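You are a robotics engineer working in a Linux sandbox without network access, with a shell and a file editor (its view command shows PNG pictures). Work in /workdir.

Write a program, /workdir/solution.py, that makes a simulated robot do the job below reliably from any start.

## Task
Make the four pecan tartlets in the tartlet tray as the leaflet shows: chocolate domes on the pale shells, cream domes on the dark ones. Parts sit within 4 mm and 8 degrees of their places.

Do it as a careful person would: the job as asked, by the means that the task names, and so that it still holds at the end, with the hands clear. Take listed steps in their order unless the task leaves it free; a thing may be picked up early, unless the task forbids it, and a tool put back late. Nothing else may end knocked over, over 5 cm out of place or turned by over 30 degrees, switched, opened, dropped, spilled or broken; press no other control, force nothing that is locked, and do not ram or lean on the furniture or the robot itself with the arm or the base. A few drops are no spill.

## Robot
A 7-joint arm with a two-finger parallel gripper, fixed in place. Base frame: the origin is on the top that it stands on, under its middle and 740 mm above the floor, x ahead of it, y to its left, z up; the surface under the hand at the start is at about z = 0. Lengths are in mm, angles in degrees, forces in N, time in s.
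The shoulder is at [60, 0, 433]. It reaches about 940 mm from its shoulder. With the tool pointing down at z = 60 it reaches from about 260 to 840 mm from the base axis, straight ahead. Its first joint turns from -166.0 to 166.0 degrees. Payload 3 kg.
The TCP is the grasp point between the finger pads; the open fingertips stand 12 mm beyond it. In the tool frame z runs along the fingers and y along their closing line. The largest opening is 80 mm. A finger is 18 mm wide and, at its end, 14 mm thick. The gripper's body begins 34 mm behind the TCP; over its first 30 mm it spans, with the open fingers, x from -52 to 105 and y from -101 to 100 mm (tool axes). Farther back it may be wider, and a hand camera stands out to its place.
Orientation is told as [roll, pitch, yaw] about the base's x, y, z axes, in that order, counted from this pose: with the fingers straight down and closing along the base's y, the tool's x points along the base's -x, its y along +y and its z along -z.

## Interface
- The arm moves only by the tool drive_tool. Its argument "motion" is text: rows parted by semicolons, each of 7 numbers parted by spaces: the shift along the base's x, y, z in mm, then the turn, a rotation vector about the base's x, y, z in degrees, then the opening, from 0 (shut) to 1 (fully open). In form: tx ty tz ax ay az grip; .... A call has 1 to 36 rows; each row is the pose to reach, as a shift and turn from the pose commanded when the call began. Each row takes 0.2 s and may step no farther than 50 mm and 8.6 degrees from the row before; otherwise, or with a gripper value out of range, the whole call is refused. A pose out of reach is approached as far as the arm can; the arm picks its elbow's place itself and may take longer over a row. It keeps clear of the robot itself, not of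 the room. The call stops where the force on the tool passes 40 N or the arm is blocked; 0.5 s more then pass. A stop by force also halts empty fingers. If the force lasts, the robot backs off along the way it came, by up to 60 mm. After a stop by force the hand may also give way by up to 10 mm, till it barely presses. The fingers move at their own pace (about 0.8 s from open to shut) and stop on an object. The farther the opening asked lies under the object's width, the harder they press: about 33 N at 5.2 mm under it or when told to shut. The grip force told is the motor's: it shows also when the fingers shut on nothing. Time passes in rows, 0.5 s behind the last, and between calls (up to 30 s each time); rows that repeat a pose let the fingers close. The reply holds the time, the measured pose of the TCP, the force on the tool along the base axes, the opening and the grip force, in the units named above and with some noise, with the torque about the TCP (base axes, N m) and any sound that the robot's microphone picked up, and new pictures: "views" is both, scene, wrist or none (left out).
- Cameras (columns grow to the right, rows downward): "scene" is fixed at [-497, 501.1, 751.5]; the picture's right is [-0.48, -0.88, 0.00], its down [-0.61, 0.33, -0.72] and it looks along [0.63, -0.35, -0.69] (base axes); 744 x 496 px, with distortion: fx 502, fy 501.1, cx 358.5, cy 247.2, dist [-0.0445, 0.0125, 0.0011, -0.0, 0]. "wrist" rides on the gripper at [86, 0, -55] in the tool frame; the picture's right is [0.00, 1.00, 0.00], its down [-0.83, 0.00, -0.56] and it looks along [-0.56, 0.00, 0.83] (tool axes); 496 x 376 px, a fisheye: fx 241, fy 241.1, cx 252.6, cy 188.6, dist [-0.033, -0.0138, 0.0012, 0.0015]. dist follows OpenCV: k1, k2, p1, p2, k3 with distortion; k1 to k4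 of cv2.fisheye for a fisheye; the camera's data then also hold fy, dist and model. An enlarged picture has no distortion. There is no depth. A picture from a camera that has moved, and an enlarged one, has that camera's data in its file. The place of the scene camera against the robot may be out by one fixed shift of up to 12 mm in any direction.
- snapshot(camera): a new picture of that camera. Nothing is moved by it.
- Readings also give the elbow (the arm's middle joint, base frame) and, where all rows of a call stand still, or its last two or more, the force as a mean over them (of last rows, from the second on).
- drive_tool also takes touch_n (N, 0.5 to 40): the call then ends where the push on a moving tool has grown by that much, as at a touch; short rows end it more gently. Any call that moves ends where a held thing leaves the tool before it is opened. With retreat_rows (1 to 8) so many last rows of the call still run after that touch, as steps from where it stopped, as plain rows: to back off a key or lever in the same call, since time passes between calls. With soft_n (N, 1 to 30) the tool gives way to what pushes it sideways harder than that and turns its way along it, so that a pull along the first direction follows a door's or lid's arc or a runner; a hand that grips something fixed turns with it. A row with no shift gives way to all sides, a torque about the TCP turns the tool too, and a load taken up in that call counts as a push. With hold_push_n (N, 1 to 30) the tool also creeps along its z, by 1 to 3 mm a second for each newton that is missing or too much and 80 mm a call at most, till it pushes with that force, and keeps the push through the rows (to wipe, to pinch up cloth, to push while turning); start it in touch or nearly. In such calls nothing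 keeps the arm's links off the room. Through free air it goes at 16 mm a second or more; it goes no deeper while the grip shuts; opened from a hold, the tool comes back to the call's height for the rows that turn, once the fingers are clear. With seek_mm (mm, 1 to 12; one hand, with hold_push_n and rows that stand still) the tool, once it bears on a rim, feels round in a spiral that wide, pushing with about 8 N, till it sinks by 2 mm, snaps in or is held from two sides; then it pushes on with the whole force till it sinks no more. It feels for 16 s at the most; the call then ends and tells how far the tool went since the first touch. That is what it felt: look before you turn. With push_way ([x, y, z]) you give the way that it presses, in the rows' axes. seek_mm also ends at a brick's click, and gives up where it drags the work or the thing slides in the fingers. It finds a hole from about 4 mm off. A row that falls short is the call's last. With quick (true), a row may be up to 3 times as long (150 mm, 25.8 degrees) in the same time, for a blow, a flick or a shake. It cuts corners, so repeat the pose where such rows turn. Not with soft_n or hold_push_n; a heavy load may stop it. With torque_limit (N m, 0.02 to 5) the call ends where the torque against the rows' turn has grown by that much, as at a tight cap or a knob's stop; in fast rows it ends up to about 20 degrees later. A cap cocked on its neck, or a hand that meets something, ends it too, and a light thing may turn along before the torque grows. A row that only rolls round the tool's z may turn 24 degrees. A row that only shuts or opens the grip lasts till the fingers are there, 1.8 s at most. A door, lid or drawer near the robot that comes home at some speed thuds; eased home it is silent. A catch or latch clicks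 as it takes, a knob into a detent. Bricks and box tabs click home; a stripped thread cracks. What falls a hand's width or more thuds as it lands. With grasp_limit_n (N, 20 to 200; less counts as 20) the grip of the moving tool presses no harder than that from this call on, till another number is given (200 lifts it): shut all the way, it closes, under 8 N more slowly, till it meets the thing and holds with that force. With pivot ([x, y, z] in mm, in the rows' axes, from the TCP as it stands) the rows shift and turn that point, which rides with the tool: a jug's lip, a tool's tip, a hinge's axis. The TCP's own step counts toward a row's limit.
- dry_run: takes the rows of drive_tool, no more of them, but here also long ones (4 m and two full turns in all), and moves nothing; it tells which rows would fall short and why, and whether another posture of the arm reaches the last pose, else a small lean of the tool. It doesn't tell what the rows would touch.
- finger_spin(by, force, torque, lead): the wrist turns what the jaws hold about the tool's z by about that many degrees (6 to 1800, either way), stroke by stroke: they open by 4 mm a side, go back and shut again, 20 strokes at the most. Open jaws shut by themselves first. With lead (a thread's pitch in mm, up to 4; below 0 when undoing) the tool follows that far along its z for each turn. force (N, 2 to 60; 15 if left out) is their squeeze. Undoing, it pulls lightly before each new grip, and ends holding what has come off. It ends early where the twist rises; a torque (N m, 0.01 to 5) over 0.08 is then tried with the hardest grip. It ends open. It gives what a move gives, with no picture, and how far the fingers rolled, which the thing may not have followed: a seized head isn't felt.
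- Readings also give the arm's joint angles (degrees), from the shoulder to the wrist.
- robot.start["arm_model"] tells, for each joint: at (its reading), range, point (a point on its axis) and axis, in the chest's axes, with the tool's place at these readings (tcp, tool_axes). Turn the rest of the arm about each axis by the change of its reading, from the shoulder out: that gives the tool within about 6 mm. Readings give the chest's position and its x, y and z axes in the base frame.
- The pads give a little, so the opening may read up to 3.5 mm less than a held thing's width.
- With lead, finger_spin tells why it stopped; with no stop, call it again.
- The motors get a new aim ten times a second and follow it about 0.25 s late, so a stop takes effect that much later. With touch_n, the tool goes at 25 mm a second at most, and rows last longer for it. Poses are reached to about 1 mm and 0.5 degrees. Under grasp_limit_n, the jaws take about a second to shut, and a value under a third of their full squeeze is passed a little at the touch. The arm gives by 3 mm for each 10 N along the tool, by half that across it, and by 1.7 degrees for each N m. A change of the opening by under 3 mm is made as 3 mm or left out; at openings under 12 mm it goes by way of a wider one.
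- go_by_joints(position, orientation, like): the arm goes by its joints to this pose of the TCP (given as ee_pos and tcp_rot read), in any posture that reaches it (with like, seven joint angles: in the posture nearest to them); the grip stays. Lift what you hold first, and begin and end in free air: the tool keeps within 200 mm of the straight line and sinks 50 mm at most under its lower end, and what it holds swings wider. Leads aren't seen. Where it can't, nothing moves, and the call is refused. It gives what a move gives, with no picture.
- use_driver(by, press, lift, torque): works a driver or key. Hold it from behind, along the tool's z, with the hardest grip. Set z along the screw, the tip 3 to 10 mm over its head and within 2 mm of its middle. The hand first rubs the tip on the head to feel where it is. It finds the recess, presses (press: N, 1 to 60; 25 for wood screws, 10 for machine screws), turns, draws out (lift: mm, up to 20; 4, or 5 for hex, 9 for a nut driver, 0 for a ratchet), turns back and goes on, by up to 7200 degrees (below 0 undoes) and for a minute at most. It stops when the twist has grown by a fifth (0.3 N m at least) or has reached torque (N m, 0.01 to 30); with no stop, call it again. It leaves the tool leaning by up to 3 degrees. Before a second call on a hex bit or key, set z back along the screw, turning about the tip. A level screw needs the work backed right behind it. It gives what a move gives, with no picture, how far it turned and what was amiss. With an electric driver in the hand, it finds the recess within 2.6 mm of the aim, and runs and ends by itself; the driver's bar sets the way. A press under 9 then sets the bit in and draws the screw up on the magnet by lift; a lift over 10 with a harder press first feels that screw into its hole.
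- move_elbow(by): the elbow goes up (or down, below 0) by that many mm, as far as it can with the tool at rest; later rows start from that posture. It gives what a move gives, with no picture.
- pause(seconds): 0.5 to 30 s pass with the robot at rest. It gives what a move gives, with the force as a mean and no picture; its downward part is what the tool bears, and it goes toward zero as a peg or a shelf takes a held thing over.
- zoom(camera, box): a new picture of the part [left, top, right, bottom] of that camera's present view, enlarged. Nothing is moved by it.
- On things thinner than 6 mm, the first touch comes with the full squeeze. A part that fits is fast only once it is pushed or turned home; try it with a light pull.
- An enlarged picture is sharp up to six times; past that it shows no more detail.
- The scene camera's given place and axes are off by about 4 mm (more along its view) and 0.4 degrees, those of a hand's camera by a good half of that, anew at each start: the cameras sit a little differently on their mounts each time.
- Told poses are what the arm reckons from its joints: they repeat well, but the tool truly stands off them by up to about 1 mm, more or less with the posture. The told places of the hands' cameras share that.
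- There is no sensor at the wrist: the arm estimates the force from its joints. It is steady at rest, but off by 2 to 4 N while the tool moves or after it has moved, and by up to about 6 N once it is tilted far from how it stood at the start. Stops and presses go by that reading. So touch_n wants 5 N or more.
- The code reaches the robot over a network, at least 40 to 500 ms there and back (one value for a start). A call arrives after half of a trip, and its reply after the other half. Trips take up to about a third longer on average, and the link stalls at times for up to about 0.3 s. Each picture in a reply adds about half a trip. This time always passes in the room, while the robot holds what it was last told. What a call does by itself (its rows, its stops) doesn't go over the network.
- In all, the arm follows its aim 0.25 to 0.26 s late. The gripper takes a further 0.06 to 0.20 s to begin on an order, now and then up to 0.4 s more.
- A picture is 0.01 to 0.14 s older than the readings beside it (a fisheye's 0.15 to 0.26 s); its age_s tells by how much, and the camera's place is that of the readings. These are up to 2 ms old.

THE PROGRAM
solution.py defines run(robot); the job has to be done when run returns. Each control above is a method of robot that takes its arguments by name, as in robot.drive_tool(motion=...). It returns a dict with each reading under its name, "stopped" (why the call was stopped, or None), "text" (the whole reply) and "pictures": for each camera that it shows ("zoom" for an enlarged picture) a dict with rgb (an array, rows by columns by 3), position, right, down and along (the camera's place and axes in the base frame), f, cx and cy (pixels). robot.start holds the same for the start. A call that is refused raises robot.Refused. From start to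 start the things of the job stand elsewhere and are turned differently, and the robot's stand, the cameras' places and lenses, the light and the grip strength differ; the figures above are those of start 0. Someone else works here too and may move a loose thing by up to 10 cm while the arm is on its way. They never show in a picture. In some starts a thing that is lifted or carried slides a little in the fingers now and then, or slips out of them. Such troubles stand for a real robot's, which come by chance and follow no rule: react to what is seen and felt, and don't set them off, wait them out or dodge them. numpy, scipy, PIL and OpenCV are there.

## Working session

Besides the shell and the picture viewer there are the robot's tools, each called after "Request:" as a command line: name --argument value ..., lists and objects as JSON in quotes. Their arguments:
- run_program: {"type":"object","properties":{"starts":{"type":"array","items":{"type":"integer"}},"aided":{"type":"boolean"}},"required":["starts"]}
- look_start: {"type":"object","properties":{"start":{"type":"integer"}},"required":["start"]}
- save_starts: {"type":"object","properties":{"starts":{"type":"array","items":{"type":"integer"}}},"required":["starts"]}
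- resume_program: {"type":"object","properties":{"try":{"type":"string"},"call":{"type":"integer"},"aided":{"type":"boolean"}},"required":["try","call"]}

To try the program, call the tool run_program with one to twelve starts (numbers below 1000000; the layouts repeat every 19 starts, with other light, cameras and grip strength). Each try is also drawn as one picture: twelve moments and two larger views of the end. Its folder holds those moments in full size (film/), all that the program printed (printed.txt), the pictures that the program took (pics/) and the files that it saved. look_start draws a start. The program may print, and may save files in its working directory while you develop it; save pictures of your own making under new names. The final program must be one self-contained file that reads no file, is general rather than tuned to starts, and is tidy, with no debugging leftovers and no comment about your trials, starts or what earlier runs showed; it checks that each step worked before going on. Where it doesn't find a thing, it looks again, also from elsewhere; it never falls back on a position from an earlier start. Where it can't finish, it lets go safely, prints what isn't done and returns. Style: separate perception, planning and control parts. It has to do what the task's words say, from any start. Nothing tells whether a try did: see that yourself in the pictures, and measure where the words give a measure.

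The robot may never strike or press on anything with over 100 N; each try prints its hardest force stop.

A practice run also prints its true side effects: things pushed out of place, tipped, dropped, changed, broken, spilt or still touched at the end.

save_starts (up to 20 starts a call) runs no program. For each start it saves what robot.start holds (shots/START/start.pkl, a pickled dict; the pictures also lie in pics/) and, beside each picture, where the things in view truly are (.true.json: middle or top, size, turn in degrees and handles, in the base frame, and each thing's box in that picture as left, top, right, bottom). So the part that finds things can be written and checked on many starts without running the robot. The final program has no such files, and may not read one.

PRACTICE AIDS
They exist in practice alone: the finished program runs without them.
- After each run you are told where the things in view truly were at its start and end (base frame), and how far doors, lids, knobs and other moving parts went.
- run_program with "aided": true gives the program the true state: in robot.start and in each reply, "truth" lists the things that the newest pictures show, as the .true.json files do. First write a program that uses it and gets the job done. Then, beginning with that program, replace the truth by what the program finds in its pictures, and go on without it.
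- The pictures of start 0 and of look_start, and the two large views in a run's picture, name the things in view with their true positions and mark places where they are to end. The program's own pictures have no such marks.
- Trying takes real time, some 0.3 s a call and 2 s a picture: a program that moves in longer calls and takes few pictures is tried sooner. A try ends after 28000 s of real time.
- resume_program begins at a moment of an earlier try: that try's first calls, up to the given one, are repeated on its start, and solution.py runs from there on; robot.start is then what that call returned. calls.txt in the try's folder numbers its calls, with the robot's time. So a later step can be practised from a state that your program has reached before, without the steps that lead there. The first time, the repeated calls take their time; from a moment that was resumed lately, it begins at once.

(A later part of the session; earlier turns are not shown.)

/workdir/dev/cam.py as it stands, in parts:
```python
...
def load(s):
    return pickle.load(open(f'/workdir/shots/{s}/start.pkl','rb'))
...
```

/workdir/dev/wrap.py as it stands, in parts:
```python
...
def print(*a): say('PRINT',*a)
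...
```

```bash
cd /workdir; sed -n 1,12p runs/020_start20/log.txt | cut -c1-190; grep -E "^\[(17[0-9]|18[0-9]|19[0-9])\]" runs/020_start20/log.txt | cut -c1-190; echo; grep -E "^\[([6-9][0-9]|1[0-2][0-9])\]" runs/020_start4/log.txt | cut -c1-190; echo; sed -n 1,12p runs/020_start3/log.txt | cut -c1-190
```

```text
[25] SURVEY tray [327.7   3.5   0. ] -130.2 mount [-0.3  2.   2.6] loose 16
[30] locate 1 sup 0.97/0.97 at [477.7 114.2   6.8] tilt 1.1 d 3.8/1.1 err [ 0.6 -0.6  0.3] T 0  
[30] == grasps dark shell [478. 114.   6.] 842 [ 18  34  -7 146 -21  -9  25] lean 8 w 57 cost 3.0
[33] locate 2 sup 0.95/0.98 at [477.3 115.2   7.4] tilt 1.3 d 1.7/1.3 err [0.5 0.1 0.9] T 0  
[35] locate 3 sup 0.98/1.00 at [477.3 115.2   7.3] tilt 1.2 d 1.3/1.2 err [0.5 0.1 0.8] T 0  
[60] GRIP False 56.8>57.0/0.0 56.5>56.3/0.8 56.2>56.0/0.1 55.9>56.0/0.1 55.6>56.0/0.0 55.3>54.9/0.0 55.0>54.9/0.1 54.7>54.9/0.1 54.4>54.2/0.1 54.1>54.2/0.1 53.8>54.2/0.1 53.5>53.2/0.1
[61] PRINT the fingers missed a dark shell
[70] locate 1 sup 0.91/0.91 at [350.  249.5   2.4] tilt 0.5 d 1.0/0.5 err [1.  0.6 1.9] T 0  
[70] == grasps dark shell [350. 250.   0.] 791 [ 59  33  -8 152  21  -7  54] lean 8 w 57 cost 2.9
[73] locate 2 sup 0.96/1.00 at [349.8 249.3   0.8] tilt 0.1 d 0.9/0.1 err [0.8 0.2 0.3] T 0  
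[75] locate 3 sup 0.95/0.94 at [349.5 249.    0.8] tilt 0.7 d 0.9/0.7 err [ 0.7 -0.   0.3] T 0  
[82] GRIP True 56.8>57.0/0.0 56.5>56.3/0.9 56.2>56.7/1.2
[171] tray sup 1.00 share 0.58 [329.    3.3   0.3] -130.2
[172] inspect 2 sup 0.94/0.90 at [342.  -66.1   8.2] tilt 0.8 d 0.9/0.8 err [ 1.1 -0.1  0.7] T 0  off [-0.5 -1.2  0.7]  pale shell (45, 56) 
[176] locate 1 sup 0.93/0.93 at [479.6 111.9   6.7] tilt 18.2 d 4.0/18.2 err [ 1.7 -0.3 -0.2] T 0  
[176] == grasps dark shell [480. 112.   7.] 734 [ 39  34 -17 143   0   5 -88] lean 8 w 57 cost 2.3
[179] locate 2 sup 0.67/0.44 at [479.1 111.2  10.5] tilt 21.5 d 3.8/3.4 err [ 1.1 -0.4  3.3] T 0  
[179] PRINT a dark shell is not where it was seen
[186] locate 1 sup 0.90/0.90 at [479.8 110.5   8.8] tilt 22.6 d 3.0/4.5 err [ 1.8 -1.   1.6] T 0  
[186] == grasps dark shell [480. 110.   9.] 584 [ 48  36 -24 143   0   4 -70] lean 8 w 57 cost 2.6
[189] locate 2 sup 0.68/0.49 at [479.2 110.9  11.5] tilt 23.7 d 2.7/1.5 err [ 1.3 -0.4  4.2] T 0  
[189] PRINT a dark shell is not where it was seen
[196] locate 1 sup 0.92/0.92 at [479.7 110.5   9.2] tilt 23.2 d 1.6/0.6 err [ 1.7 -0.9  2. ] T 0  
[196] == grasps dark shell [480. 110.   9.] 569 [ 49  36 -25 143   0   5 -69] lean 8 w 57 cost 2.6
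[199] locate 2 sup 0.68/0.48 at [479.1 110.9  11.6] tilt 24.5 d 2.5/1.6 err [ 1.2 -0.2  4.2] T 0  
[199] PRINT a dark shell is not where it was seen

[60] locate 1 sup 0.95/0.95 at [734.9 104.9   2.8] tilt 1.4 d 0.5/1.4 err [0.7 0.8 2.3] T 0  
[60] == grasps pale shell [735. 105.   0.] 786 [  0  55   8  92   0  28 -61] lean 8 w 57 cost 2.0
[63] locate 2 sup 0.48/0.00 at [734.6 105.4   1.9] tilt 1.9 d 1.9/1.9 
[63] PRINT a pale shell is not where it was seen
[70] locate 1 sup 0.96/0.96 at [644.4  71.6   3.1] tilt 0.6 d 0.6/0.6 err [0.4 0.7 2.6] T 0  
[70] == grasps pale shell [644.  72.   6.] 630 [ -5  45  10 113   0  22 -94] lean 8 w 57 cost 2.0
[73] locate 2 sup 0.98/1.00 at [644.2  71.2   1.4] tilt 0.8 d 4.6/0.8 err [0.2 0.4 0.9] T 0  
[73] == grasps pale shell [644.  71.   0.] 472 [ -5  45  10 113   0  22 -94] lean 8 w 57 cost 1.8
[76] locate 3 sup 0.99/1.00 at [644.1  71.2   1.3] tilt 0.7 d 1.3/0.7 err [0.2 0.3 0.8] T 0  
[78] locate 4 sup 0.98/0.98 at [644.1  71.1   1.1] tilt 0.8 d 1.1/0.8 err [0.2 0.2 0.6] T 0  
[91] GRIP True 56.8>57.0/0.1 56.5>56.0/0.1 56.2>56.0/0.6 55.9>56.0/0.1 55.6>56.0/0.0 55.3>55.6/1.2
[93] watch_load 1 sup 0.15/0.15 at [644.7  71.7  41.5] tilt 2.1 d 0.6/2.0 F0.1
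[93] PRINT a pale shell slipped out of the fingers
[102] locate 1 sup 0.97/0.97 at [733.2 282.    5. ] tilt 1.6 d 2.0/1.6 err [0.5 0.9 0.5] T 10  
[102] == grasps pale shell [733. 282.   6.] 709 [ 14  63   8  74   0  41 -86] lean 8 w 57 cost 2.1
[105] locate 2 sup 0.96/0.98 at [732.3 279.7   5.4] tilt 10.1 d 2.6/10.1 err [ 0.3 -0.   0.7] T 10  
[105] == grasps pale shell [732. 280.   5.] 602 [ 24  65  -1  70   0  46 -21] lean 8 w 57 cost 2.5
[108] locate 3 sup 0.98/0.99 at [732.2 279.9   5.2] tilt 10.7 d 0.3/0.7 err [0.3 0.2 0.6] T 10  
[110] locate 4 sup 0.97/0.97 at [732.1 280.    5.1] tilt 11.0 d 0.2/0.8 err [0.4 0.3 0.4] T 10  
[115] GRIP True 56.8>57.0/0.0 56.5>56.4/1.3
[117] watch_load 1 sup 0.94/0.94 at [732.  280.   44.8] tilt 11.7 d 0.2/0.7 err [0.4 0.4 1.1] T 10  F1.2
[117] seatings [359.7 -91.9   7.5] 194 [ -25   27    5  158    0    3 -169] cost 1.2
[124] watch_load 1 sup 0.93/0.93 at [361.3 -92.4  42.6] tilt 1.6 d 0.7/1.3 err [ 1.1 -0.5  1.1] T 1  F0.9
[125] tray sup 0.97 share 0.62 [367.2 -35.1  -0.4] 44.4

[25] SURVEY tray [234.  140.4   0. ] -95.1 mount [-3.1 -1.  -1.5] loose 16
[29] locate 1 sup 0.93/0.93 at [312.8 308.8   6.8] tilt 1.2 d 3.8/1.2 err [0.7 0.6 0.3] T 0  
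[29] == grasps dark shell [313. 309.   6.] 490 [ 15  37  21 150 -20  -5 -68] lean 15 w 57 cost 3.5
[32] locate 2 sup 0.94/1.00 at [312.3 307.9   6.8] tilt 1.4 d 1.3/1.4 err [0.2 0.1 0.3] T 0  
[34] locate 3 sup 0.96/1.00 at [312.2 307.8   6.6] tilt 1.5 d 0.6/1.5 err [0.1 0.1 0.1] T 0  
[43] GRIP True 56.8>57.0/0.0 56.5>56.2/0.9 56.2>56.4/0.7 55.9>54.9/5.5
[45] watch_load 1 sup 0.99/0.99 at [312.1 308.4  40.9] tilt 1.4 d 0.4/1.4 err [-1.1  0.6  0.4] T 0  F5.6
[45] seatings [196.1  98.6   7.5] 13 [  10   36   -2  155 -127   -6  -39] cost 1.7
[49] watch_load 1 sup 1.00/1.00 at [195.7  99.   42. ] tilt 0.4 d 0.2/0.4 err [-0.3  0.1  0.5] T 1  F5.9
[50] tray sup 0.99 share 0.49 [232.  141.2  -0.4] -95.2
[59] tray sup 0.95 share 0.83 [233.9 140.3  -1.1] -95.1
[60] inspect 2 sup 0.98/0.97 at [195.2  99.6   7.7] tilt 0.4 d 1.3/0.4 err [ 1.2 -0.4  0.2] T 0  off [-1.  -0.9  0.2]  dark shell (45, -34) 
```

```bash
cd /workdir; cat dev/x_grip4.py; for r in 016 017 018; do echo == $r; head -c 2600 runs/${r}_start1/log.txt; done
```

```text
def _rows(self,ops,wiggle=0,**kw):
    rows=['0 0 %.3f 0 0 0 %.5f'%(wiggle*((len(ops)-1-i)%2),o/80) for i,o in enumerate(ops)]
    self.opening=ops[-1];self._read(self.robot.drive_tool(motion='; '.join(rows),**kw))
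def _grip(self,width):
    k=STATE['part'].kind
    for ask in (56.8,56.5,56.2,55.9,55.6):
        out=[]
        for mode in ('near','mid','far','one','ramp','limit')*2:
            up={'near':ask+3.6,'far':ask+16}.get(mode,ask+8);_rows(self,[up],grasp_limit_n=200)
            if mode=='ramp': _rows(self,list(np.linspace(up,ask,13)[1:])+[ask])
            elif mode=='one': _rows(self,[ask])
            elif mode=='limit': _rows(self,[ask,ask],grasp_limit_n=20)
            else: _rows(self,[ask,ask])
            st=self.stopped;w,f=self.width,self.squeeze
            out.append('%s %.1f/%.1f'%(mode[0],w,f)+('!' if st else ''))
        say('EXP',k.name[:4],ask,'|',' '.join(out))
    return False
Arm.grip=_grip
def _work(self):
    A=self.arm;A.set_fingers(0);A.settle();_print('shut',A.width,A.squeeze);A.set_fingers(80)
    self.first_survey();self.measure_tray();Planner.LEANS=(0,8,15)
    for kind in (PALE_SHELL,DARK_SHELL,PALE_SHELL):
      for _ in range(3):
        part=min((p for p in self.world.loose if p.kind is kind),key=lambda p:(p.failures,abs(reach(p.middle)-450)));part.failures+=1
        STATE.update(part=part);ok=False
        try: self.pick(part,self.world.seat((45,57)))
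        except Trouble as t:
            ok='missed' in str(t)
            if not ok: _print(t)
        A.set_fingers(66);self.rise();A.set_fingers(80)
        if ok: break
Job.work=_work
== 016
[32] tray [327.2   4.3   0. ] -130.2 mount [ 1.2  0.8 -0.5] loose 16
[36] refit 1 sup 1.00/1.00 at [4.157e+02 3.527e+02 3.000e-01] tilt 1.1 d 2.7/1.1 err [-0.4 -0.4 -0.2] T 0 
[36] == grasps filling disc [416. 353.   0.] 323 [  44.   38.    1.  127.    0.   23. -176.] lean 8 w 45.2 cost 1.4
[39] refit 2 sup 0.95/0.91 at [415.5 352.3   0.6] tilt 1.1 d 0.5/1.1 err [-0.6 -0.7  0. ] T 0 
[41] refit 3 sup 0.95/0.95 at [415.4 352.2   0.7] tilt 0.5 d 0.2/0.5 err [-0.7 -0.8  0.2] T 0 
[45] fingers 51.0 -> 51.1  0.1 N
[48] fingers 50.5 -> 49.9  0.0 N
[51] fingers 50.0 -> 50.3  0.1 N
[54] fingers 49.5 -> 49.9  0.0 N
[57] fingers 49.0 -> 48.8  0.1 N
[60] fingers 48.5 -> 48.4  0.0 N
[63] fingers 48.0 -> 47.6  0.0 N
[66] fingers 47.5 -> 47.6  0.0 N
[67] STOP drive_tool stopped in row 2: the held thing left the tool; the commanded pose is now the measured one [415.4, 352.3, 16.9] [0.2, 0.9, -1.4]
[69] fingers 47.0 -> 47.6  0.0 N
[72] fingers 46.0 -> 46.8  0.2 N
[74] EXP filli near 47.0>47.2/0.8 46.5>46.4/1.1 46.0>44.9/4.6 45.5>46.0/0.0 45.0>45.2/0.0 44.5>44.9/2.1 44.0>44.5/2.7 43.5>43.7/5.6! 43.0>43.7/5.1 42.0>43.3/5.7
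[75] fingers 56.0 -> 56.2  0.1 N
[78] fingers 55.5 -> 55.4  0.1 N
[81] fingers 55.0 -> 55.4  0.0 N
[84] fingers 54.5 -> 54.2  0.0 N
[87] fingers 54.0 -> 54.2  0.1 N
[90] fingers 53.5 -> 53.8  0.2 N
[93] fingers 53.0 -> 52.6  0.1 N
[96] fingers 52.5 -> 52.3  0.1 N
[99] fingers 52.0 -> 52.3  0.1 N
[102] fingers 51.0 -> 51.5  0.2 N
[103] STOP drive_tool stopped in row 2: the held thing left the tool; the commanded pose is now the measured one [415.5, 352.3, 17.2] [0.0, 0.8, -1.2]
[104] EXP filli mid 47.0>47.2/0.1 46.5>46.0/0.0 46.0>46.0/0.0 45.5>45.2/0.5 45.0>43.7/4.1 44.5>43.7/4.6 44.0>44.5/3.0 43.5>44.1/3.1 43.0>43.3/5.5 42.0>39.4/26.9(40.2/29.9)!
[134] EXP filli far 47.0>47.2/0.0 46.5>46.0/0.1 46.0>46.0/0.1 45.5>45.2/0.0 45.0>45.2/0.0 44.5>44.1/0.1 44.0>44.1/0.1 43.5>43.3/1.1 43.0>41.7/4.5 42.0>42.5/2.7
[135] fingers 56.0 -> 56.6  0.0 N
[138] fingers 55.5 -> 55.4  0.0 N
[141] fingers 55.0 -> 55.4  0.0 N
[144] fingers 54.5 -> 54.2  0.0 N
[147] fingers 54.0 -> 54.2  0.0 N
[150] fingers 53.5 -> 53.4  0.0 N
[153] fingers 53.0 -> 53.4  0.1 N
[156] fingers 52.5 -> 52.3  0.0 N
[159] fingers 52.0 -> 52.6  0.1 N
[162] fingers 51.0 -> 51.1  0.0 N
[163] STOP drive_tool stopped in row 13: the held thing left the tool; the commanded pose is now the measured one [415.4, 352.2, 16.8] [0.5, 1.3, -1.0]
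[164] EXP filli ramp 47.0>47.6/0.1 46.5>46.4/0.1 46.0>46.4/0.0 45.5>45.2/0.1 45.0>45.2/0.1 44.5>44.5/0.2 44.0>44.5/0.0 43.5>43.7/0.0 43.0>41.3/6.0 42.0>39.0/27.2(42.1/2.9== 017
[1] fingers 0.0 -> 0.0  30.1 N
[35] tray [327.2   4.2   0. ] -130.2 mount [ 1.2  0.7 -0.5] loose 16
[39] refit 1 sup 0.93/0.93 at [535.3 224.1   9.3] tilt 1.4 d 6.3/1.4 err [-0.5  0.   2.8] T 0 
[39] == grasps pale shell [535. 224.   9.] 323 [  17.   42.    6.  117.    0.   36. -163.] lean 15 w 55.5 cost 2.1
[42] refit 2 sup 0.98/1.00 at [536.3 223.7   8.6] tilt 1.4 d 1.2/1.4 err [ 0.  -0.3  2.1] T 0 
[44] refit 3 sup 0.99/1.00 at [536.2 223.6   8.3] tilt 1.5 d 0.3/1.5 err [-0.  -0.4  1.8] T 0 
[47] STOP drive_tool stopped in row 2: the held thing left the tool; the commanded pose is now the measured one [535.4, 224.0, 33.4] [0.4, 1.4, 0.0]
[47] fingers 51.5 -> 51.9  0.1 N
[61] refit 1 sup 0.95/0.95 at [539.3 138.    8.3] tilt 1.9 d 5.3/1.9 err [0.1 0.7 1.8] T 0 
[61] == grasps dark shell [539. 138.   8.] 276 [   2.   39.   12.  124.    1.   30. -150.] lean 15 w 55.5 cost 2.2
[64] refit 2 sup 0.96/1.00 at [539.4 136.8   8. ] tilt 1.4 d 1.2/1.4 err [ 0.3 -0.   1.5] T 0 
[66] refit 3 sup 0.97/1.00 at [539.5 136.8   8. ] tilt 1.5 d 0.1/1.5 err [ 0.2 -0.1  1.5] T 0 
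[69] STOP drive_tool stopped in row 2: the held thing left the tool; the commanded pose is now the measured one [539.0, 137.0, 32.3] [0.1, 0.4, 0.2]
[69] fingers 50.5 -> 49.9  12.4 N
[72] fingers 50.0 -> 50.7  7.2 N
[75] fingers 49.5 -> 50.3  7.8 N
[78] fingers 49.0 -> 50.3  7.9 N
[81] fingers 48.5 -> 49.9  11.2 N
[84] fingers 48.0 -> 49.9  12.4 N
[87] fingers 47.5 -> 48.8  9.3 N
[90] fingers 47.0 -> 48.8  10.3 N
[93] fingers 46.5 -> 48.0  11.3 N
[96] fingers 46.0 -> 47.6  10.4 N
[99] fingers 45.5 -> 47.2  14.0 N
[102] fingers 45.0 -> 46.4  11.0 N
[105] fingers 44.5 -> 46.0  12.3 N
[113] refit 1 sup 0.96/0.96 at [639.8 266.3   8.6] tilt 1.9 d 5.7/1.9 err [-0.9 -1.5  2.1] T 0 
[113] == grasps pale shell [640. 266.   9.] 322 [  11.   54.   13.   93.    0.   44. -134.] lean 15 w 55.5 cost 2.3
[116] refit 2 sup 0.97/1.00 at [641.  266.8   8.6] tilt 1.5 d 1.3/1.5 err [-0.2 -1.1  2.1] T 0 
[118] refit 3 sup 0.96/0.96 at [641.1 266.9   8.5] tilt 1.6 d 0.2/1.6 err [-0.1 -1.   2. ] T 0 
[121] STOP drive_tool stopped in row 2: the held thing left the tool; the commanded pose is now the measured one [641.4, 267.0, 33.1] [1.1, 1.7, -0.8]
[121] fingers 51.5 -> 46.0  16.1 N
[129] refit 1 sup 0.95/0.95 at [349.6 249.1   3. ] tilt 0.1 d 1.1/0.1 err [0.6 0.1 2.5] T 0 
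[129] == grasps dark shell [350. 249.   3.] 297 [  12.   33.   21.  148.    1.   11. -132.] lean 15 w 55.5 cost 2.3
[132] refit 2 sup 0.97/0.98 at [349.7 248.6   1.6] tilt 1.2 d 1.5/1.2 err [ 0.5 -0.3  1.1] T 0 
[134] refit 3 sup 0.97/0.97 at [349.7== 018
[1] fingers 0.0 -> 0.0  30.1 N
[35] tray [327.3   4.1   0. ] -130.2 mount [ 1.2  0.8 -0.5] loose 16
[39] refit 1 sup 0.91/0.91 at [535.  223.6   9.2] tilt 1.5 d 6.2/1.5
[39] == grasps pale shell [535. 224.   9.] 315 [   9.   42.   13.  119.    1.   32. -143.] lean 15 w 55.5 cost 2.2
[42] refit 2 sup 0.97/1.00 at [536.  223.3   8.3] tilt 1.1 d 1.4/1.1
[44] refit 3 sup 0.98/0.98 at [536.1 223.3   8. ] tilt 1.3 d 0.3/1.3
[69] EXP pale 56.8 | n 56.9/0.0 m 56.9/0.1 f 56.9/0.0 o 56.9/0.0 r 56.2/0.0 l 56.9/0.1 n 56.9/0.1 m 56.9/0.1 f 56.9/0.0 o 56.9/0.0 r 56.2/0.1 l 56.9/0.0
[93] EXP pale 56.5 | n 56.2/0.1 m 56.2/0.1 f 56.2/0.0 o 56.2/0.1 r 58.1/0.1 l 56.2/0.1 n 56.2/0.1 m 56.2/0.0 f 56.2/0.0 o 56.2/0.0 r 58.1/0.0 l 56.2/0.0
[117] EXP pale 56.2 | n 56.2/0.0 m 56.2/0.0 f 56.2/0.1 o 56.2/0.1 r 58.1/0.0 l 56.2/0.0 n 56.2/0.0 m 56.2/0.1 f 56.2/0.1 o 56.2/0.0 r 58.1/0.1 l 56.2/0.1
[141] EXP pale 55.9 | n 56.2/0.1 m 56.2/0.2 f 56.2/0.1 o 56.2/0.1 r 55.4/1.6 l 55.8/1.0 n 55.8/0.9 m 55.8/0.5 f 55.8/0.0 o 55.8/0.0 r 55.4/1.8 l 56.6/0.1
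[165] EXP pale 55.6 | n 55.8/1.1 m 55.8/0.1 f 55.8/0.1 o 55.8/0.0 r 55.4/1.9 l 55.8/1.6 n 55.8/0.4 m 55.8/0.1 f 55.8/0.0 o 55.8/0.1 r 55.4/1.8 l 55.8/2.1
[173] refit 1 sup 0.95/0.95 at [477.9 116.3   7.6] tilt 2.2 d 4.7/2.2
[173] == grasps dark shell [478. 116.   8.] 317 [  -0.   34.   12.  136.    1.   23. -152.] lean 15 w 55.5 cost 2.2
[176] refit 2 sup 0.97/1.00 at [477.7 115.3   8.3] tilt 1.8 d 1.2/1.8
[178] refit 3 sup 0.97/0.97 at [477.7 115.3   8.1] tilt 1.8 d 0.2/1.8
[203] EXP dark 56.8 | n 56.9/0.0 m 56.9/0.0 f 56.9/0.0 o 56.9/0.0 r 56.2/1.4 l 57.3/0.0 n 57.3/0.0 m 57.3/0.1 f 57.3/0.0 o 57.3/0.1 r 56.6/0.7 l 56.9/0.1
[227] EXP dark 56.5 | n 56.9/0.3 m 56.9/0.5 f 56.9/0.2 o 56.9/0.0 r 56.2/1.7 l 56.6/0.8 n 56.6/0.3 m 56.9/0.9 f 56.9/0.0 o 56.9/0.0 r 56.2/1.5 l 56.6/1.2
[251] EXP dark 56.2 | n 56.6/0.8 m 55.4/5.8 f 56.6/0.5 o 56.6/1.2 r 56.2/2.0 l 56.6/1.0 n 56.6/0.5 m 56.6/0.2 f 56.6/0.0 o 56.6/0.0 r 55.4/0.0 l 56.6/0.1
[275] EXP dark 55.9 | n 55.8/0.0 m 55.8/0.1 f 55.8/0.0 o 55.8/0.0 r 57.7/0.1 l 55.4/0.1 n 55.4/0.0 m 55.4/0.0 f 55.4/0.2 o 55.4/0.0 r 57.3/0.1 l 55.8/0.2
[299] EXP dark 55.6 | n 55.8/0.0 m 55.8/0.0 f 55.8/0.0 o 55.8/0.0 r 54.6/0.0 l 55.8/0.1 n 55.8/0.1 m 55.8/0.0 f 55.8/0.1 o 55.8/0.0 r 54.6/0.0 l 55.8/0.0
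[306] refit 1 sup 0.92/0.92 at [639.9 266.6   9.2] tilt 1.6 d 6.2/1.6
[306] == grasps pale shell [640. 267.   9.] 322 [  11.   54.   13.   93.    0.   44. -133.] lean 15 w 55.5 cost 2.3
[309] refit 2 sup 0.95/0.98 at [641.  267.    8.7] tilt 1.4 d 1.2/1.4
[311] refit 3 sup 0.97/0.98 at [641.1 267.    8.3] tilt 1.
```

```bash
cd /workdir; sed -n 34,44p runs/020_start20/calls.txt | cut -c1-200; cat > solution.py <<'E'
import numpy as np
def run(robot):
    def go(*o,w=0,**kw):
        r=robot.drive_tool(motion='; '.join('0 0 %.3f 0 0 0 %.5f'%(w*((len(o)-1-i)%2),x/80) for i,x in enumerate(o)),**kw);return r
    def f(r): return '%.1f'%r['gripper_width']+('/%.1f'%r['grip_force'] if r['grip_force']>.3 else '')
    robot.drive_tool(motion='0 0 40 0 0 0 0.8875')
    t=robot.start['clock']
    for up in (61,61.3,61.6,64.8):
        print(up,'|',*['%.1f:%s,%s'%(a,f(go(up)),f(go(a))) for a in np.arange(57,54.9,-.2)])
    print('rel',*['%.1f:%s,%s'%(a,f(go(a+3.2)),f(go(a))) for a in np.arange(57,54.9,-.2)])
    print('small',*['%.1f:%s'%(a,f(go(a))) for a in (60,59.5,59,58.6,58.2,57.8,57,56,55,54.4,54,53,53.5,54,54.6,55,56)])
    print('wig',*['%.1f:%s,%s'%(a,f(go(61,61,w=.3)),f(go(a,a,w=.3))) for a in np.arange(57,54.9,-.2)])
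    print('80',*['%.1f:%s,%s'%(a,f(go(80)),f(go(a))) for a in np.arange(57,54.9,-.2)])
    go(71);robot.drive_tool(motion='0 0 -20 0 0 0 0.8875;0 0 -40 0 0 0 0.8875')
    r=robot.finger_spin(by=-6,force=3,lead=-0.1);print(r['text'][:900])
E
```

```text
34 43.4 s drive_tool
35 43.5 s zoom
36 45.3 s drive_tool
37 46.5 s drive_tool
38 47.8 s drive_tool
39 48.8 s drive_tool
40 49.9 s drive_tool
41 50.9 s drive_tool
42 52.9 s drive_tool
43 53.9 s drive_tool
44 55.1 s drive_tool
```

Request:
resume_program --try "020_start20" --call 36

```text
start 20: the program ran to its end; ended at 244 s after 175 calls; force stops 0; side effects: tl shell2 broken; picture: runs/021_start20/film.png
truly, at the start (base frame, mm): tartlet tray middle [328.0, 4.0, 8.0], turned -130.0 degrees; plain tartlet shell middle [641.0, 268.0, 16.0], turned 43.0 degrees; pecan filling disc middle [808.0, 275.0, 8.0], turned -112.0 degrees; chocolate dome middle [77.0, -459.0, 12.0], turned 165.0 degrees; pecan half middle [153.0, -146.0, 19.0], turned -129.0 degrees; cocoa tartlet shell middle [349.0, 249.0, 10.0], turned 0.0 degrees; pecan filling disc middle [416.0, 353.0, 8.0], turned -152.0 degrees; bourbon cream dome middle [279.0, -237.0, 12.0], turned 28.0 degrees; pecan half middle [102.0, -201.0, 19.0], turned -137.0 degrees; cocoa tartlet shell middle [477.0, 115.0, 16.0], turned -104.0 degrees; pecan filling disc middle [579.0, -13.0, 8.0], turned -148.0 degrees; bourbon cream dome middle [216.0, -297.0, 13.0], turned 92.0 degrees; plain tartlet shell middle [536.0, 224.0, 16.0], turned 38.0 degrees; pecan filling disc middle [600.0, 173.0, 14.0], turned 171.0 degrees; chocolate dome middle [95.0, -341.0, 15.0], turned 57.0 degrees; pecan half middle [1.0, -311.0, 19.0], turned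 -137.0 degrees
truly, at the end (base frame, mm): tartlet tray middle [328.0, 4.0, 8.0], turned -130.0 degrees; plain tartlet shell middle [641.0, 268.0, 16.0], turned 43.0 degrees; pecan filling disc middle [808.0, 275.0, 8.0], turned -112.0 degrees; pecan half middle [153.0, -146.0, 19.0], turned -129.0 degrees; cocoa tartlet shell middle [349.0, 249.0, 10.0], turned 0.0 degrees; pecan filling disc middle [416.0, 353.0, 8.0], turned -152.0 degrees; cocoa tartlet shell middle [477.0, 115.0, 16.0], turned -98.0 degrees; pecan filling disc middle [579.0, -13.0, 8.0], turned -148.0 degrees; plain tartlet shell middle [536.0, 224.0, 16.0], turned 38.0 degrees; pecan filling disc middle [600.0, 173.0, 14.0], turned 171.0 degrees; shell board middle [559.0, 191.0, 3.0], turned -135.0 degrees; leaflet middle [592.0, -232.0, 133.0], turned -138.0 degrees
61 | 57.0:60.9,57.0 56.8:60.9,57.0 56.6:60.9,57.0 56.4:60.9,56.0 56.2:60.9,56.0 56.0:60.9,56.0 55.8:60.9,56.0 55.6:60.9,56.0 55.4:60.9,54.9 55.2:60.9,54.9 55.0:60.9,54.9
61.3 | 57.0:60.9,57.0 56.8:60.9,57.0 56.6:60.9,57.0 56.4:60.9,56.0 56.2:60.9,56.0 56.0:60.9,56.0 55.8:60.9,56.0 55.6:60.9,56.0 55.4:60.9,54.9 55.2:60.9,54.9 55.0:60.9,54.9
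61.6 | 57.0:61.9,57.0 56.8:61.9,57.0 56.6:61.9,57.0 56.4:61.9,56.0 56.2:61.9,56.0 56.0:61.9,56.0 55.8:61.9,56.0 55.6:61.9,56.0 55.4:61.9,54.9 55.2:61.9,54.9 55.0:61.9,54.9
64.8 | 57.0:65.1,57.0 56.8:65.1,57.0 56.6:65.1,57.0 56.4:65.1,56.0 56.2:65.1,56.0 56.0:65.1,56.0 55.8:65.1,56.0 55.6:65.1,56.0 55.4:65.1,54.9 55.2:65.1,54.9 55.0:65.1,54.9
rel 57.0:59.8,57.0 56.8:59.8,57.0 56.6:59.8,57.0 56.4:59.8,56.0 56.2:59.1,56.0 56.0:59.1,56.0 55.8:59.1,56.0 55.6:59.1,56.0 55.4:59.1,54.9 55.2:58.1,54.9 55.0:58.1,54.9
small 60.0:59.8 59.5:59.8 59.0:59.8 58.6:59.8 58.2:59.8 57.8:57.0 57.0:57.0 56.0:57.0 55.0:53.9 54.4:53.9 54.0:53.9 53.0:53.9 53.5:53.9 54.0:53.9 54.6:53.9 55.0:53.9 56.0:57.0
wig 57.0:60.9,57.0 56.8:60.9,57.0 56.6:60.9,57.0 56.4:60.9,56.0 56.2:60.9,56.0 56.0:60.9,56.0 55.8:60.9,56.0 55.6:60.9,56.0 55.4:60.9,54.9 55.2:60.9,54.9 55.0:60.9,54.9
80 57.0:80.1,57.0 56.8:80.1,57.0 56.6:80.1,57.0 56.4:80.1,56.0 56.2:80.1,56.0 56.0:80.1,56.0 55.8:80.1,56.0 55.6:80.1,56.0 55.4:80.1,54.9 55.2:80.1,54.9 55.0:80.1,54.9
clock: 243.7
ee_pos: [476.9, 115.4, 30.4]
tcp_rot: [-0.8, -8.1, 14.3]
wrist_force: [1.6, -1.1, 0.2]
mean force: [1.52, -1.17, 0.32]
ft_torque: [0.2, 0.19, 0.05]
gripper_width: 68.9
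grip_force: 0.0
joint angles: [22.2, 42.7, -11.5, 142.1, -29.5, -14.2, 29.3]
elbow: [320.0, 88.2, 609.8]
chest position: [0.1, -0.1, 432.8]
chest axes: [[1.0, 0.0, 0.0], [0.0, 1.0, 0.0], [0.0, 0.0, 1.0]]
fingers rolled: -6.0
strokes: 1
```

```bash
cd /workdir; cat > /tmp/v.py <<'E'
import pickle,glob
for d in ['019_start1','020_start20','020_start4','020_start3','020_start6']:
    L=[e for e in pickle.load(open('/workdir/runs/'+d+'/log.pkl','rb')) if e['t']=='call' and 'clock' in e['r']]
    o=[]
    for a,e in zip(L,L[1:]):
        if e['k']=='drive_tool' and e['kw']['motion'].count(';')==1 and e['kw']['motion'].startswith('0.0000 0.0000 0.0000'):
            ask=float(e['kw']['motion'].split()[-1])*80;r=e['r'];dt=r['clock']-a['r']['clock']
            if ask<a['r']['gripper_width'] and (r['grip_force']>.4 or dt>1.5): o.append('%.1f>%.1f/%.1f(%.1fs)'%(ask,r['gripper_width'],r['grip_force'],dt))
    print(d,*o[:34])
E
python /tmp/v.py
```

```text
019_start1 56.5>56.2/1.0(1.1s) 56.5>56.2/1.1(1.1s) 56.5>56.6/1.4(1.1s) 56.5>56.6/1.3(1.3s) 47.1>47.2/0.5(1.1s) 46.8>47.2/0.5(5.9s) 46.5>46.4/1.3(1.1s) 47.1>47.2/1.3(1.6s) 47.1>47.2/0.6(1.1s) 46.8>45.2/3.3(1.5s) 47.1>47.2/0.9(1.1s) 46.8>45.6/3.7(1.5s) 41.8>42.1/0.5(6.0s) 41.5>41.3/1.2(1.1s) 38.0>40.2/16.7(1.5s) 38.0>40.6/17.1(1.5s) 41.2>41.3/0.8(1.1s) 40.9>41.0/0.1(2.0s) 40.6>40.6/1.3(1.1s) 29.0>30.0/8.3(1.6s) 16.0>18.3/14.6(1.2s) 16.0>17.9/16.6(1.3s)
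020_start20 56.5>56.3/0.8(1.1s) 56.2>56.0/0.1(2.0s) 56.5>56.3/0.9(1.0s) 56.2>56.7/1.2(1.2s) 55.9>55.6/1.2(1.0s) 56.2>56.0/1.3(1.1s) 47.1>47.2/0.8(1.1s) 46.8>45.5/4.5(1.2s) 47.1>45.5/3.7(1.5s) 47.1>45.5/4.2(1.2s) 41.8>41.6/0.7(1.0s) 41.5>41.6/0.0(2.0s) 41.2>41.6/0.3(5.9s) 40.9>40.9/0.7(1.0s) 40.6>40.6/0.6(1.9s) 40.3>40.6/0.7(1.0s) 40.0>39.9/1.3(1.0s) 38.0>40.2/18.0(2.0s) 38.0>40.2/21.1(1.2s) 29.0>29.7/10.8(1.5s) 29.0>30.4/7.7(1.2s) 16.0>18.2/18.4(1.5s)
020_start4 60.8>61.0/0.1(1.7s) 56.5>56.4/1.3(1.1s) 56.5>56.0/0.1(1.6s) 56.2>56.0/0.6(1.1s) 55.3>55.6/1.2(1.0s) 56.5>56.4/1.3(1.1s) 55.3>55.4/1.4(1.1s) 56.5>56.2/1.0(1.1s) 46.8>45.4/2.8(1.2s) 47.1>47.2/1.2(1.1s) 51.1>52.8/8.5(2.0s) 47.1>51.2/28.7(1.3s) 46.8>46.8/1.0(1.8s) 47.1>47.2/1.0(1.1s) 41.8>42.0/0.4(5.9s) 41.5>41.6/0.7(1.1s) 41.2>40.2/4.4(1.3s) 38.0>40.6/18.2(1.5s) 38.0>40.4/16.1(1.3s) 41.8>41.6/0.7(1.1s) 41.2>41.2/1.6(1.1s) 29.0>30.0/9.8(1.5s) 29.0>30.4/7.7(1.8s) 16.0>18.2/16.0(1.5s) 16.0>18.4/15.6(1.3s)
020_start3 56.5>56.2/0.9(1.1s) 56.2>56.4/0.7(1.1s) 55.9>54.9/5.5(1.5s) 56.2>56.0/0.8(1.6s) 55.9>56.2/0.1(5.9s) 55.6>55.7/1.7(1.2s) 55.9>55.9/1.4(1.2s) 56.2>56.0/0.9(1.1s) 55.9>56.2/1.1(1.3s) 47.1>47.3/1.0(1.2s) 47.1>47.1/1.0(1.2s) 46.8>45.4/3.1(1.5s) 51.1>52.4/8.5(1.3s) 47.1>51.1/22.2(1.4s) 46.8>47.3/0.1(2.0s) 47.1>47.1/0.5(1.2s) 46.8>45.6/4.6(1.6s) 41.5>42.0/0.6(5.9s) 41.2>41.2/1.9(1.2s) 41.5>41.4/1.2(1.1s) 29.0>30.6/6.3(1.5s) 29.0>30.4/7.0(1.4s) 56.5>56.2/1.0(1.1s)
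020_start6 56.5>56.3/1.4(1.1s) 56.5>56.3/1.5(1.1s) 56.5>56.4/2.2(1.2s) 56.5>56.3/1.3(1.2s) 47.1>47.2/0.9(1.1s) 46.8>45.6/4.5(1.6s) 47.1>45.7/4.1(1.7s) 47.1>47.0/1.3(1.1s) 46.8>47.0/0.6(5.9s) 46.5>46.3/1.3(1.1s) 41.8>42.0/0.0(5.9s) 41.5>42.0/0.0(5.9s) 41.2>41.3/1.3(1.1s) 38.0>40.6/16.2(1.4s) 38.0>40.4/16.8(1.4s) 41.8>42.1/0.3(5.9s) 41.5>41.4/1.6(1.1s) 29.0>30.5/6.4(1.3s) 29.0>30.4/8.4(1.5s) 29.0>30.1/9.0(1.3s)
```

```bash
cd /workdir; cat > solution.py <<'E'
import numpy as np
def run(robot):
    T=[robot.start['clock']]
    def go(*o,w=0,**kw):
        r=robot.drive_tool(motion='; '.join('0 0 %.3f 0 0 0 %.5f'%(w*((len(o)-1-i)%2),x/80) for i,x in enumerate(o)),**kw);T.append(r['clock']);return r
    def f(r): return '%.1f/%.1f'%(r['gripper_width'],r['grip_force'])+('s%.0f'%(T[-1]-T[-2]) if T[-1]-T[-2]>2.5 else '')
    out=[]
    for a in np.arange(42.6,39.3,-.2):
        o=[]
        for m in 'ssswwwooo':
            u=go(a+5)['gripper_width']
            r={'s':lambda:go(a,a),'w':lambda:go(a,a,w=.2),'o':lambda:go(a)}[m]()
            o.append('%s%.1f>'%(m,(u+.0)%1)+f(r))
        out.append('%.1f | '%a+' '.join(o))
    open('log.txt','w').write('\n'.join(out))
E
```

```text
(no output)
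```

Request:
resume_program --try "019_start1" --call 383

```text
start 1: the program ran to its end; ended at 864 s after 306 calls; force stops 0; side effects: tl dome3 is still touched; picture: runs/022_start1/film.png
truly, at the start (base frame, mm): tartlet tray middle [328.0, 4.0, 8.0], turned -130.0 degrees; plain tartlet shell middle [641.0, 268.0, 16.0], turned 43.0 degrees; pecan filling disc middle [808.0, 275.0, 8.0], turned -112.0 degrees; chocolate dome middle [77.0, -459.0, 12.0], turned 165.0 degrees; pecan half middle [153.0, -146.0, 19.0], turned -129.0 degrees; cocoa tartlet shell middle [349.0, 249.0, 10.0], turned 0.0 degrees; pecan filling disc middle [416.0, 353.0, 8.0], turned -152.0 degrees; bourbon cream dome middle [279.0, -237.0, 12.0], turned 28.0 degrees; pecan half middle [102.0, -201.0, 19.0], turned -137.0 degrees; cocoa tartlet shell middle [477.0, 115.0, 16.0], turned -104.0 degrees; pecan filling disc middle [579.0, -13.0, 8.0], turned -148.0 degrees; bourbon cream dome middle [216.0, -297.0, 13.0], turned 92.0 degrees; plain tartlet shell middle [536.0, 224.0, 16.0], turned 38.0 degrees; pecan filling disc middle [600.0, 173.0, 14.0], turned 171.0 degrees; chocolate dome middle [95.0, -341.0, 15.0], turned 57.0 degrees; pecan half middle [1.0, -311.0, 19.0], turned -137.0 degrees
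truly, at the end (base frame, mm): tartlet tray middle [328.0, 4.0, 8.0], turned -130.0 degrees; plain tartlet shell middle [341.0, -66.0, 17.0], turned 133.0 degrees; pecan filling disc middle [401.0, 1.0, 19.0], turned 19.0 degrees; chocolate dome middle [330.0, 60.0, 35.0], turned 42.0 degrees; pecan half middle [150.0, -149.0, 19.0], turned -129.0 degrees; cocoa tartlet shell middle [400.0, 2.0, 17.0], turned -61.0 degrees; pecan filling disc middle [342.0, -65.0, 19.0], turned 43.0 degrees; bourbon cream dome middle [273.0, -9.0, 35.0], turned 67.0 degrees; pecan half middle [100.0, -204.0, 19.0], turned -137.0 degrees; cocoa tartlet shell middle [272.0, -9.0, 17.0], turned 99.0 degrees; pecan filling disc middle [273.0, -8.0, 19.0], turned 14.0 degrees; bourbon cream dome middle [216.0, -300.0, 13.0], turned 96.0 degrees; pecan half middle [49.0, -259.0, 19.0], turned -129.0 degrees; plain tartlet shell middle [331.0, 61.0, 17.0], turned 167.0 degrees; pecan filling disc middle [331.0, 61.0, 19.0], turned 159.0 degrees; chocolate dome middle [93.0, -341.0, 15.0], turned 58.0 degrees
```

```bash
cd /workdir; cat runs/022*/log.txt
```

```text
42.6 | s0.0>42.9/0.0 s0.0>42.9/0.0 s0.0>42.9/0.1 w0.0>42.9/0.1 w0.0>42.9/0.1 w0.0>42.9/0.0 o0.0>42.9/0.0 o0.0>42.9/0.0 o0.0>42.9/0.0
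42.4 | s0.2>42.1/0.2 s0.2>42.1/0.0 s0.2>42.1/0.1 w0.2>42.1/0.0 w0.2>42.1/0.1 w0.2>42.1/0.2 o0.2>42.1/0.0 o0.2>42.1/0.0 o0.2>42.1/0.1
42.2 | s0.2>42.1/0.0 s0.2>42.1/0.0 s0.2>42.1/0.1 w0.2>42.1/0.2 w0.2>42.1/0.0 w0.2>42.1/0.0 o0.2>42.1/0.1 o0.2>42.1/0.1 o0.2>42.1/0.1
42.0 | s0.2>42.1/0.1 s0.2>42.1/0.1 s0.2>42.1/0.0 w0.2>42.1/0.1 w0.2>42.1/0.0 w0.2>42.1/0.1 o0.2>42.1/0.0 o0.2>42.1/0.2 o0.2>42.1/0.0
41.8 | s0.2>42.1/0.0 s0.2>42.1/0.1 s0.2>42.1/0.0 w0.2>42.1/0.0 w0.2>42.1/0.0 w0.2>42.1/0.0 o0.2>42.1/0.1 o0.2>42.1/0.0 o0.2>42.1/0.0
41.6 | s0.0>41.3/1.2 s0.4>41.3/1.0 s0.4>41.7/0.1 w0.4>41.7/0.0 w0.4>41.7/0.0 w0.4>41.7/0.0 o0.4>41.7/0.0 o0.4>41.7/0.1 o0.4>41.7/0.0
41.4 | s0.4>41.7/0.1 s0.4>41.7/0.1 s0.4>41.7/0.1 w0.4>41.7/0.1 w0.8>41.7/0.1 w0.8>41.7/0.0 o0.8>41.7/0.1 o0.8>41.7/0.0 o0.8>41.7/0.1
41.2 | s0.8>41.7/0.2 s0.8>41.7/0.0 s0.8>41.7/0.0 w0.8>41.7/0.1 w0.8>41.7/0.0 w0.8>41.7/0.1 o0.8>41.7/0.1 o0.8>41.3/2.1 o0.0>41.3/0.8
41.0 | s0.4>40.6/8.5 s0.6>41.3/2.2 s0.0>39.8/32.1 w0.6>41.3/2.4 w0.4>40.6/8.4 w0.6>41.3/2.8 o0.4>41.0/8.8 o0.6>41.3/2.5 o0.4>41.0/9.6
40.8 | s0.0>39.8/34.4 s0.6>39.8/33.6 s0.6>41.3/2.5 w0.4>41.3/3.7 w0.0>39.8/33.1 w0.6>41.3/1.8 o0.4>41.3/3.9 o0.4>41.0/9.3 o0.0>39.8/34.3
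40.6 | s0.6>39.8/34.6 s0.6>39.8/34.8 s0.6>39.8/35.5 w0.6>39.8/35.0 w0.6>39.8/34.7 w0.6>39.8/34.7 o0.6>39.8/34.9 o0.6>39.8/34.7 o0.6>39.8/34.8
40.4 | s0.6>39.8/34.7 s0.6>39.8/35.1 s0.6>40.2/35.8 w0.6>39.8/35.1 w0.6>39.8/35.3 w0.6>39.8/34.8 o0.6>39.8/35.4 o0.6>39.8/34.8 o0.6>40.6/37.4
40.2 | s0.9>41.0/5.3 s0.2>41.0/4.4 s0.2>41.3/4.8 w0.2>41.0/5.1 w0.2>41.3/4.3 w0.2>41.0/5.2 o0.2>41.0/5.2 o0.2>41.0/3.8 o0.2>39.8/35.6
40.0 | s0.9>41.0/4.4 s0.2>41.0/5.1 s0.2>41.0/5.4 w0.2>41.0/5.2 w0.2>41.0/4.8 w0.2>39.8/37.1 o0.9>41.0/4.7 o0.2>41.0/5.3 o0.2>41.0/4.8
39.8 | s0.2>40.6/9.8 s0.9>41.0/8.8 s0.9>40.6/10.2 w0.9>41.0/7.8 w0.9>41.0/10.0 w0.9>41.0/9.9 o0.9>41.0/9.8 o0.9>40.6/15.0 o0.9>40.6/9.9
39.6 | s0.9>40.6/9.7 s0.9>40.6/10.3 s0.9>40.6/10.2 w0.9>40.6/10.0 w0.9>40.6/9.9 w0.9>40.6/10.6 o0.9>40.6/10.6 o0.9>40.6/10.3 o0.9>40.6/9.9
39.4 | s0.9>40.6/10.9 s0.9>40.6/10.3 s0.9>40.6/11.0 w0.9>40.6/10.2 w0.9>40.6/9.8 w0.9>40.6/10.4 o0.9>40.6/10.3 o0.9>40.6/10.5 o0.9>40.6/10.1
```

```bash
cd /workdir; cat > solution.py <<'E'
import numpy as np
def run(robot):
    T=[robot.start['clock']];out=[]
    def go(*o,w=0,**kw):
        r=robot.drive_tool(motion='; '.join('0 0 %.3f 0 0 0 %.5f'%(w*((len(o)-1-i)%2),x/80) for i,x in enumerate(o)),**kw);T.append(r['clock']);return r
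    def ph():
        return '(%s)'%' '.join('%.1f'%go(x)['gripper_width'] for x in (66,70))
    robot.drive_tool(motion='0 0 40 0 0 0 0.8875')
    for name,fn in dict(rev=lambda:go(30,60,60,w=.2),rev_still=lambda:go(30,60,60),same=lambda:go(30,40,40,w=.2),up=lambda:(go(58),go(80,62,62,w=.2)),ramp=lambda:go(66,62,58,w=.2),
                        lim=lambda:(go(60,grasp_limit_n=20),go(60,grasp_limit_n=200)),zero=lambda:go(0)).items():
        o=[]
        for k in range(7):
            fn();o.append(ph())
        out.append(name+' '+' '.join(o))
    open('log.txt','w').write('\n'.join(out))
E
```

```text
(no output)
```

Request:
resume_program --try "020_start20" --call 36

```text
start 20: the program ran to its end; ended at 251 s after 162 calls; force stops 0; side effects: none; picture: runs/023_start20/film.png
truly, at the start (base frame, mm): tartlet tray middle [328.0, 4.0, 8.0], turned -130.0 degrees; plain tartlet shell middle [641.0, 268.0, 16.0], turned 43.0 degrees; pecan filling disc middle [808.0, 275.0, 8.0], turned -112.0 degrees; chocolate dome middle [77.0, -459.0, 12.0], turned 165.0 degrees; pecan half middle [153.0, -146.0, 19.0], turned -129.0 degrees; cocoa tartlet shell middle [349.0, 249.0, 10.0], turned 0.0 degrees; pecan filling disc middle [416.0, 353.0, 8.0], turned -152.0 degrees; bourbon cream dome middle [279.0, -237.0, 12.0], turned 28.0 degrees; pecan half middle [102.0, -201.0, 19.0], turned -137.0 degrees; cocoa tartlet shell middle [477.0, 115.0, 16.0], turned -104.0 degrees; pecan filling disc middle [579.0, -13.0, 8.0], turned -148.0 degrees; bourbon cream dome middle [216.0, -297.0, 13.0], turned 92.0 degrees; plain tartlet shell middle [536.0, 224.0, 16.0], turned 38.0 degrees; pecan filling disc middle [600.0, 173.0, 14.0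], turned 171.0 degrees; chocolate dome middle [95.0, -341.0, 15.0], turned 57.0 degrees; pecan half middle [1.0, -311.0, 19.0], turned -137.0 degrees
truly, at the end (base frame, mm): tartlet tray middle [328.0, 4.0, 8.0], turned -130.0 degrees; plain tartlet shell middle [641.0, 268.0, 16.0], turned 43.0 degrees; pecan filling disc middle [808.0, 275.0, 8.0], turned -112.0 degrees; pecan half middle [153.0, -146.0, 19.0], turned -129.0 degrees; cocoa tartlet shell middle [349.0, 249.0, 10.0], turned 0.0 degrees; pecan filling disc middle [416.0, 353.0, 8.0], turned -152.0 degrees; pecan half middle [102.0, -201.0, 19.0], turned -137.0 degrees; cocoa tartlet shell middle [477.0, 115.0, 16.0], turned -104.0 degrees; pecan filling disc middle [579.0, -13.0, 8.0], turned -148.0 degrees; plain tartlet shell middle [536.0, 224.0, 16.0], turned 38.0 degrees; pecan filling disc middle [600.0, 173.0, 14.0], turned 171.0 degrees; shell board middle [559.0, 191.0, 3.0], turned -135.0 degrees; leaflet middle [592.0, -232.0, 133.0], turned -138.0 degrees
```

```bash
cd /workdir; cat runs/023*/log.txt
```

```text
rev (65.5 69.6) (65.5 69.6) (65.5 69.6) (65.5 69.6) (65.5 69.6) (65.5 69.6) (65.5 69.6)
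rev_still (65.5 69.6) (65.5 69.6) (65.5 69.6) (65.5 69.6) (65.5 69.6) (65.5 69.6) (65.5 69.6)
same (65.5 69.6) (65.5 69.6) (65.5 69.6) (65.5 69.6) (65.5 69.6) (65.5 69.6) (65.5 69.6)
up (65.8 69.6) (65.8 69.6) (65.8 69.6) (65.8 69.6) (65.8 69.6) (65.8 69.6) (65.8 69.6)
ramp (65.8 69.6) (65.8 69.6) (65.8 69.6) (65.8 69.6) (65.8 69.6) (65.8 69.6) (65.8 69.6)
lim (65.8 69.6) (65.8 69.6) (66.1 70.3) (66.1 70.3) (66.5 70.3) (65.8 69.6) (65.8 69.6)
zero (65.8 69.6) (66.1 70.0) (65.8 69.6) (66.1 70.0) (66.1 70.0) (66.1 70.3) (66.1 70.0)
```

```bash
cd /workdir; cat > solution.py <<'E'
import numpy as np
def run(robot):
    T=[robot.start['clock']];out=[]
    def go(*o,w=0,**kw):
        r=robot.drive_tool(motion='; '.join('0 0 %.3f 0 0 0 %.5f'%(w*((len(o)-1-i)%2),x/80) for i,x in enumerate(o)),**kw);T.append(r['clock']);return '%.1f'%r['gripper_width']
    robot.drive_tool(motion='0 0 40 0 0 0 0.8875')
    go(0);go(80)
    for lim in (20,25,33):
        go(80,grasp_limit_n=lim)
        out.append('lim%d from80 '%lim+' '.join('%.1f:%s,%s'%(a,go(80),go(a)) for a in np.arange(57.4,54.9,-.2)))
        out.append('from61 '+' '.join('%.1f:%s,%s'%(a,go(61),go(a)) for a in np.arange(57.4,54.9,-.2)))
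        out.append('same '+' '.join('%.1f:%s,%s'%(a,go(61),go(a)) for a in [56.4]*10))
    open('log.txt','w').write('\n'.join(out))
E
```

```text
(no output)
```

Request:
resume_program --try "020_start20" --call 36

```text
start 20: the program ran to its end; ended at 316 s after 222 calls; force stops 0; side effects: none; picture: runs/024_start20/film.png
truly, at the start (base frame, mm): tartlet tray middle [328.0, 4.0, 8.0], turned -130.0 degrees; plain tartlet shell middle [641.0, 268.0, 16.0], turned 43.0 degrees; pecan filling disc middle [808.0, 275.0, 8.0], turned -112.0 degrees; chocolate dome middle [77.0, -459.0, 12.0], turned 165.0 degrees; pecan half middle [153.0, -146.0, 19.0], turned -129.0 degrees; cocoa tartlet shell middle [349.0, 249.0, 10.0], turned 0.0 degrees; pecan filling disc middle [416.0, 353.0, 8.0], turned -152.0 degrees; bourbon cream dome middle [279.0, -237.0, 12.0], turned 28.0 degrees; pecan half middle [102.0, -201.0, 19.0], turned -137.0 degrees; cocoa tartlet shell middle [477.0, 115.0, 16.0], turned -104.0 degrees; pecan filling disc middle [579.0, -13.0, 8.0], turned -148.0 degrees; bourbon cream dome middle [216.0, -297.0, 13.0], turned 92.0 degrees; plain tartlet shell middle [536.0, 224.0, 16.0], turned 38.0 degrees; pecan filling disc middle [600.0, 173.0, 14.0], turned 171.0 degrees; chocolate dome middle [95.0, -341.0, 15.0], turned 57.0 degrees; pecan half middle [1.0, -311.0, 19.0], turned -137.0 degrees
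truly, at the end (base frame, mm): tartlet tray middle [328.0, 4.0, 8.0], turned -130.0 degrees; plain tartlet shell middle [641.0, 268.0, 16.0], turned 43.0 degrees; pecan filling disc middle [808.0, 275.0, 8.0], turned -112.0 degrees; pecan half middle [153.0, -146.0, 19.0], turned -129.0 degrees; cocoa tartlet shell middle [349.0, 249.0, 10.0], turned 0.0 degrees; pecan filling disc middle [416.0, 353.0, 8.0], turned -152.0 degrees; pecan half middle [102.0, -201.0, 19.0], turned -137.0 degrees; cocoa tartlet shell middle [477.0, 115.0, 16.0], turned -104.0 degrees; pecan filling disc middle [579.0, -13.0, 8.0], turned -148.0 degrees; plain tartlet shell middle [536.0, 224.0, 16.0], turned 38.0 degrees; pecan filling disc middle [600.0, 173.0, 14.0], turned 171.0 degrees; shell board middle [559.0, 191.0, 3.0], turned -135.0 degrees; leaflet middle [592.0, -232.0, 133.0], turned -138.0 degrees
```

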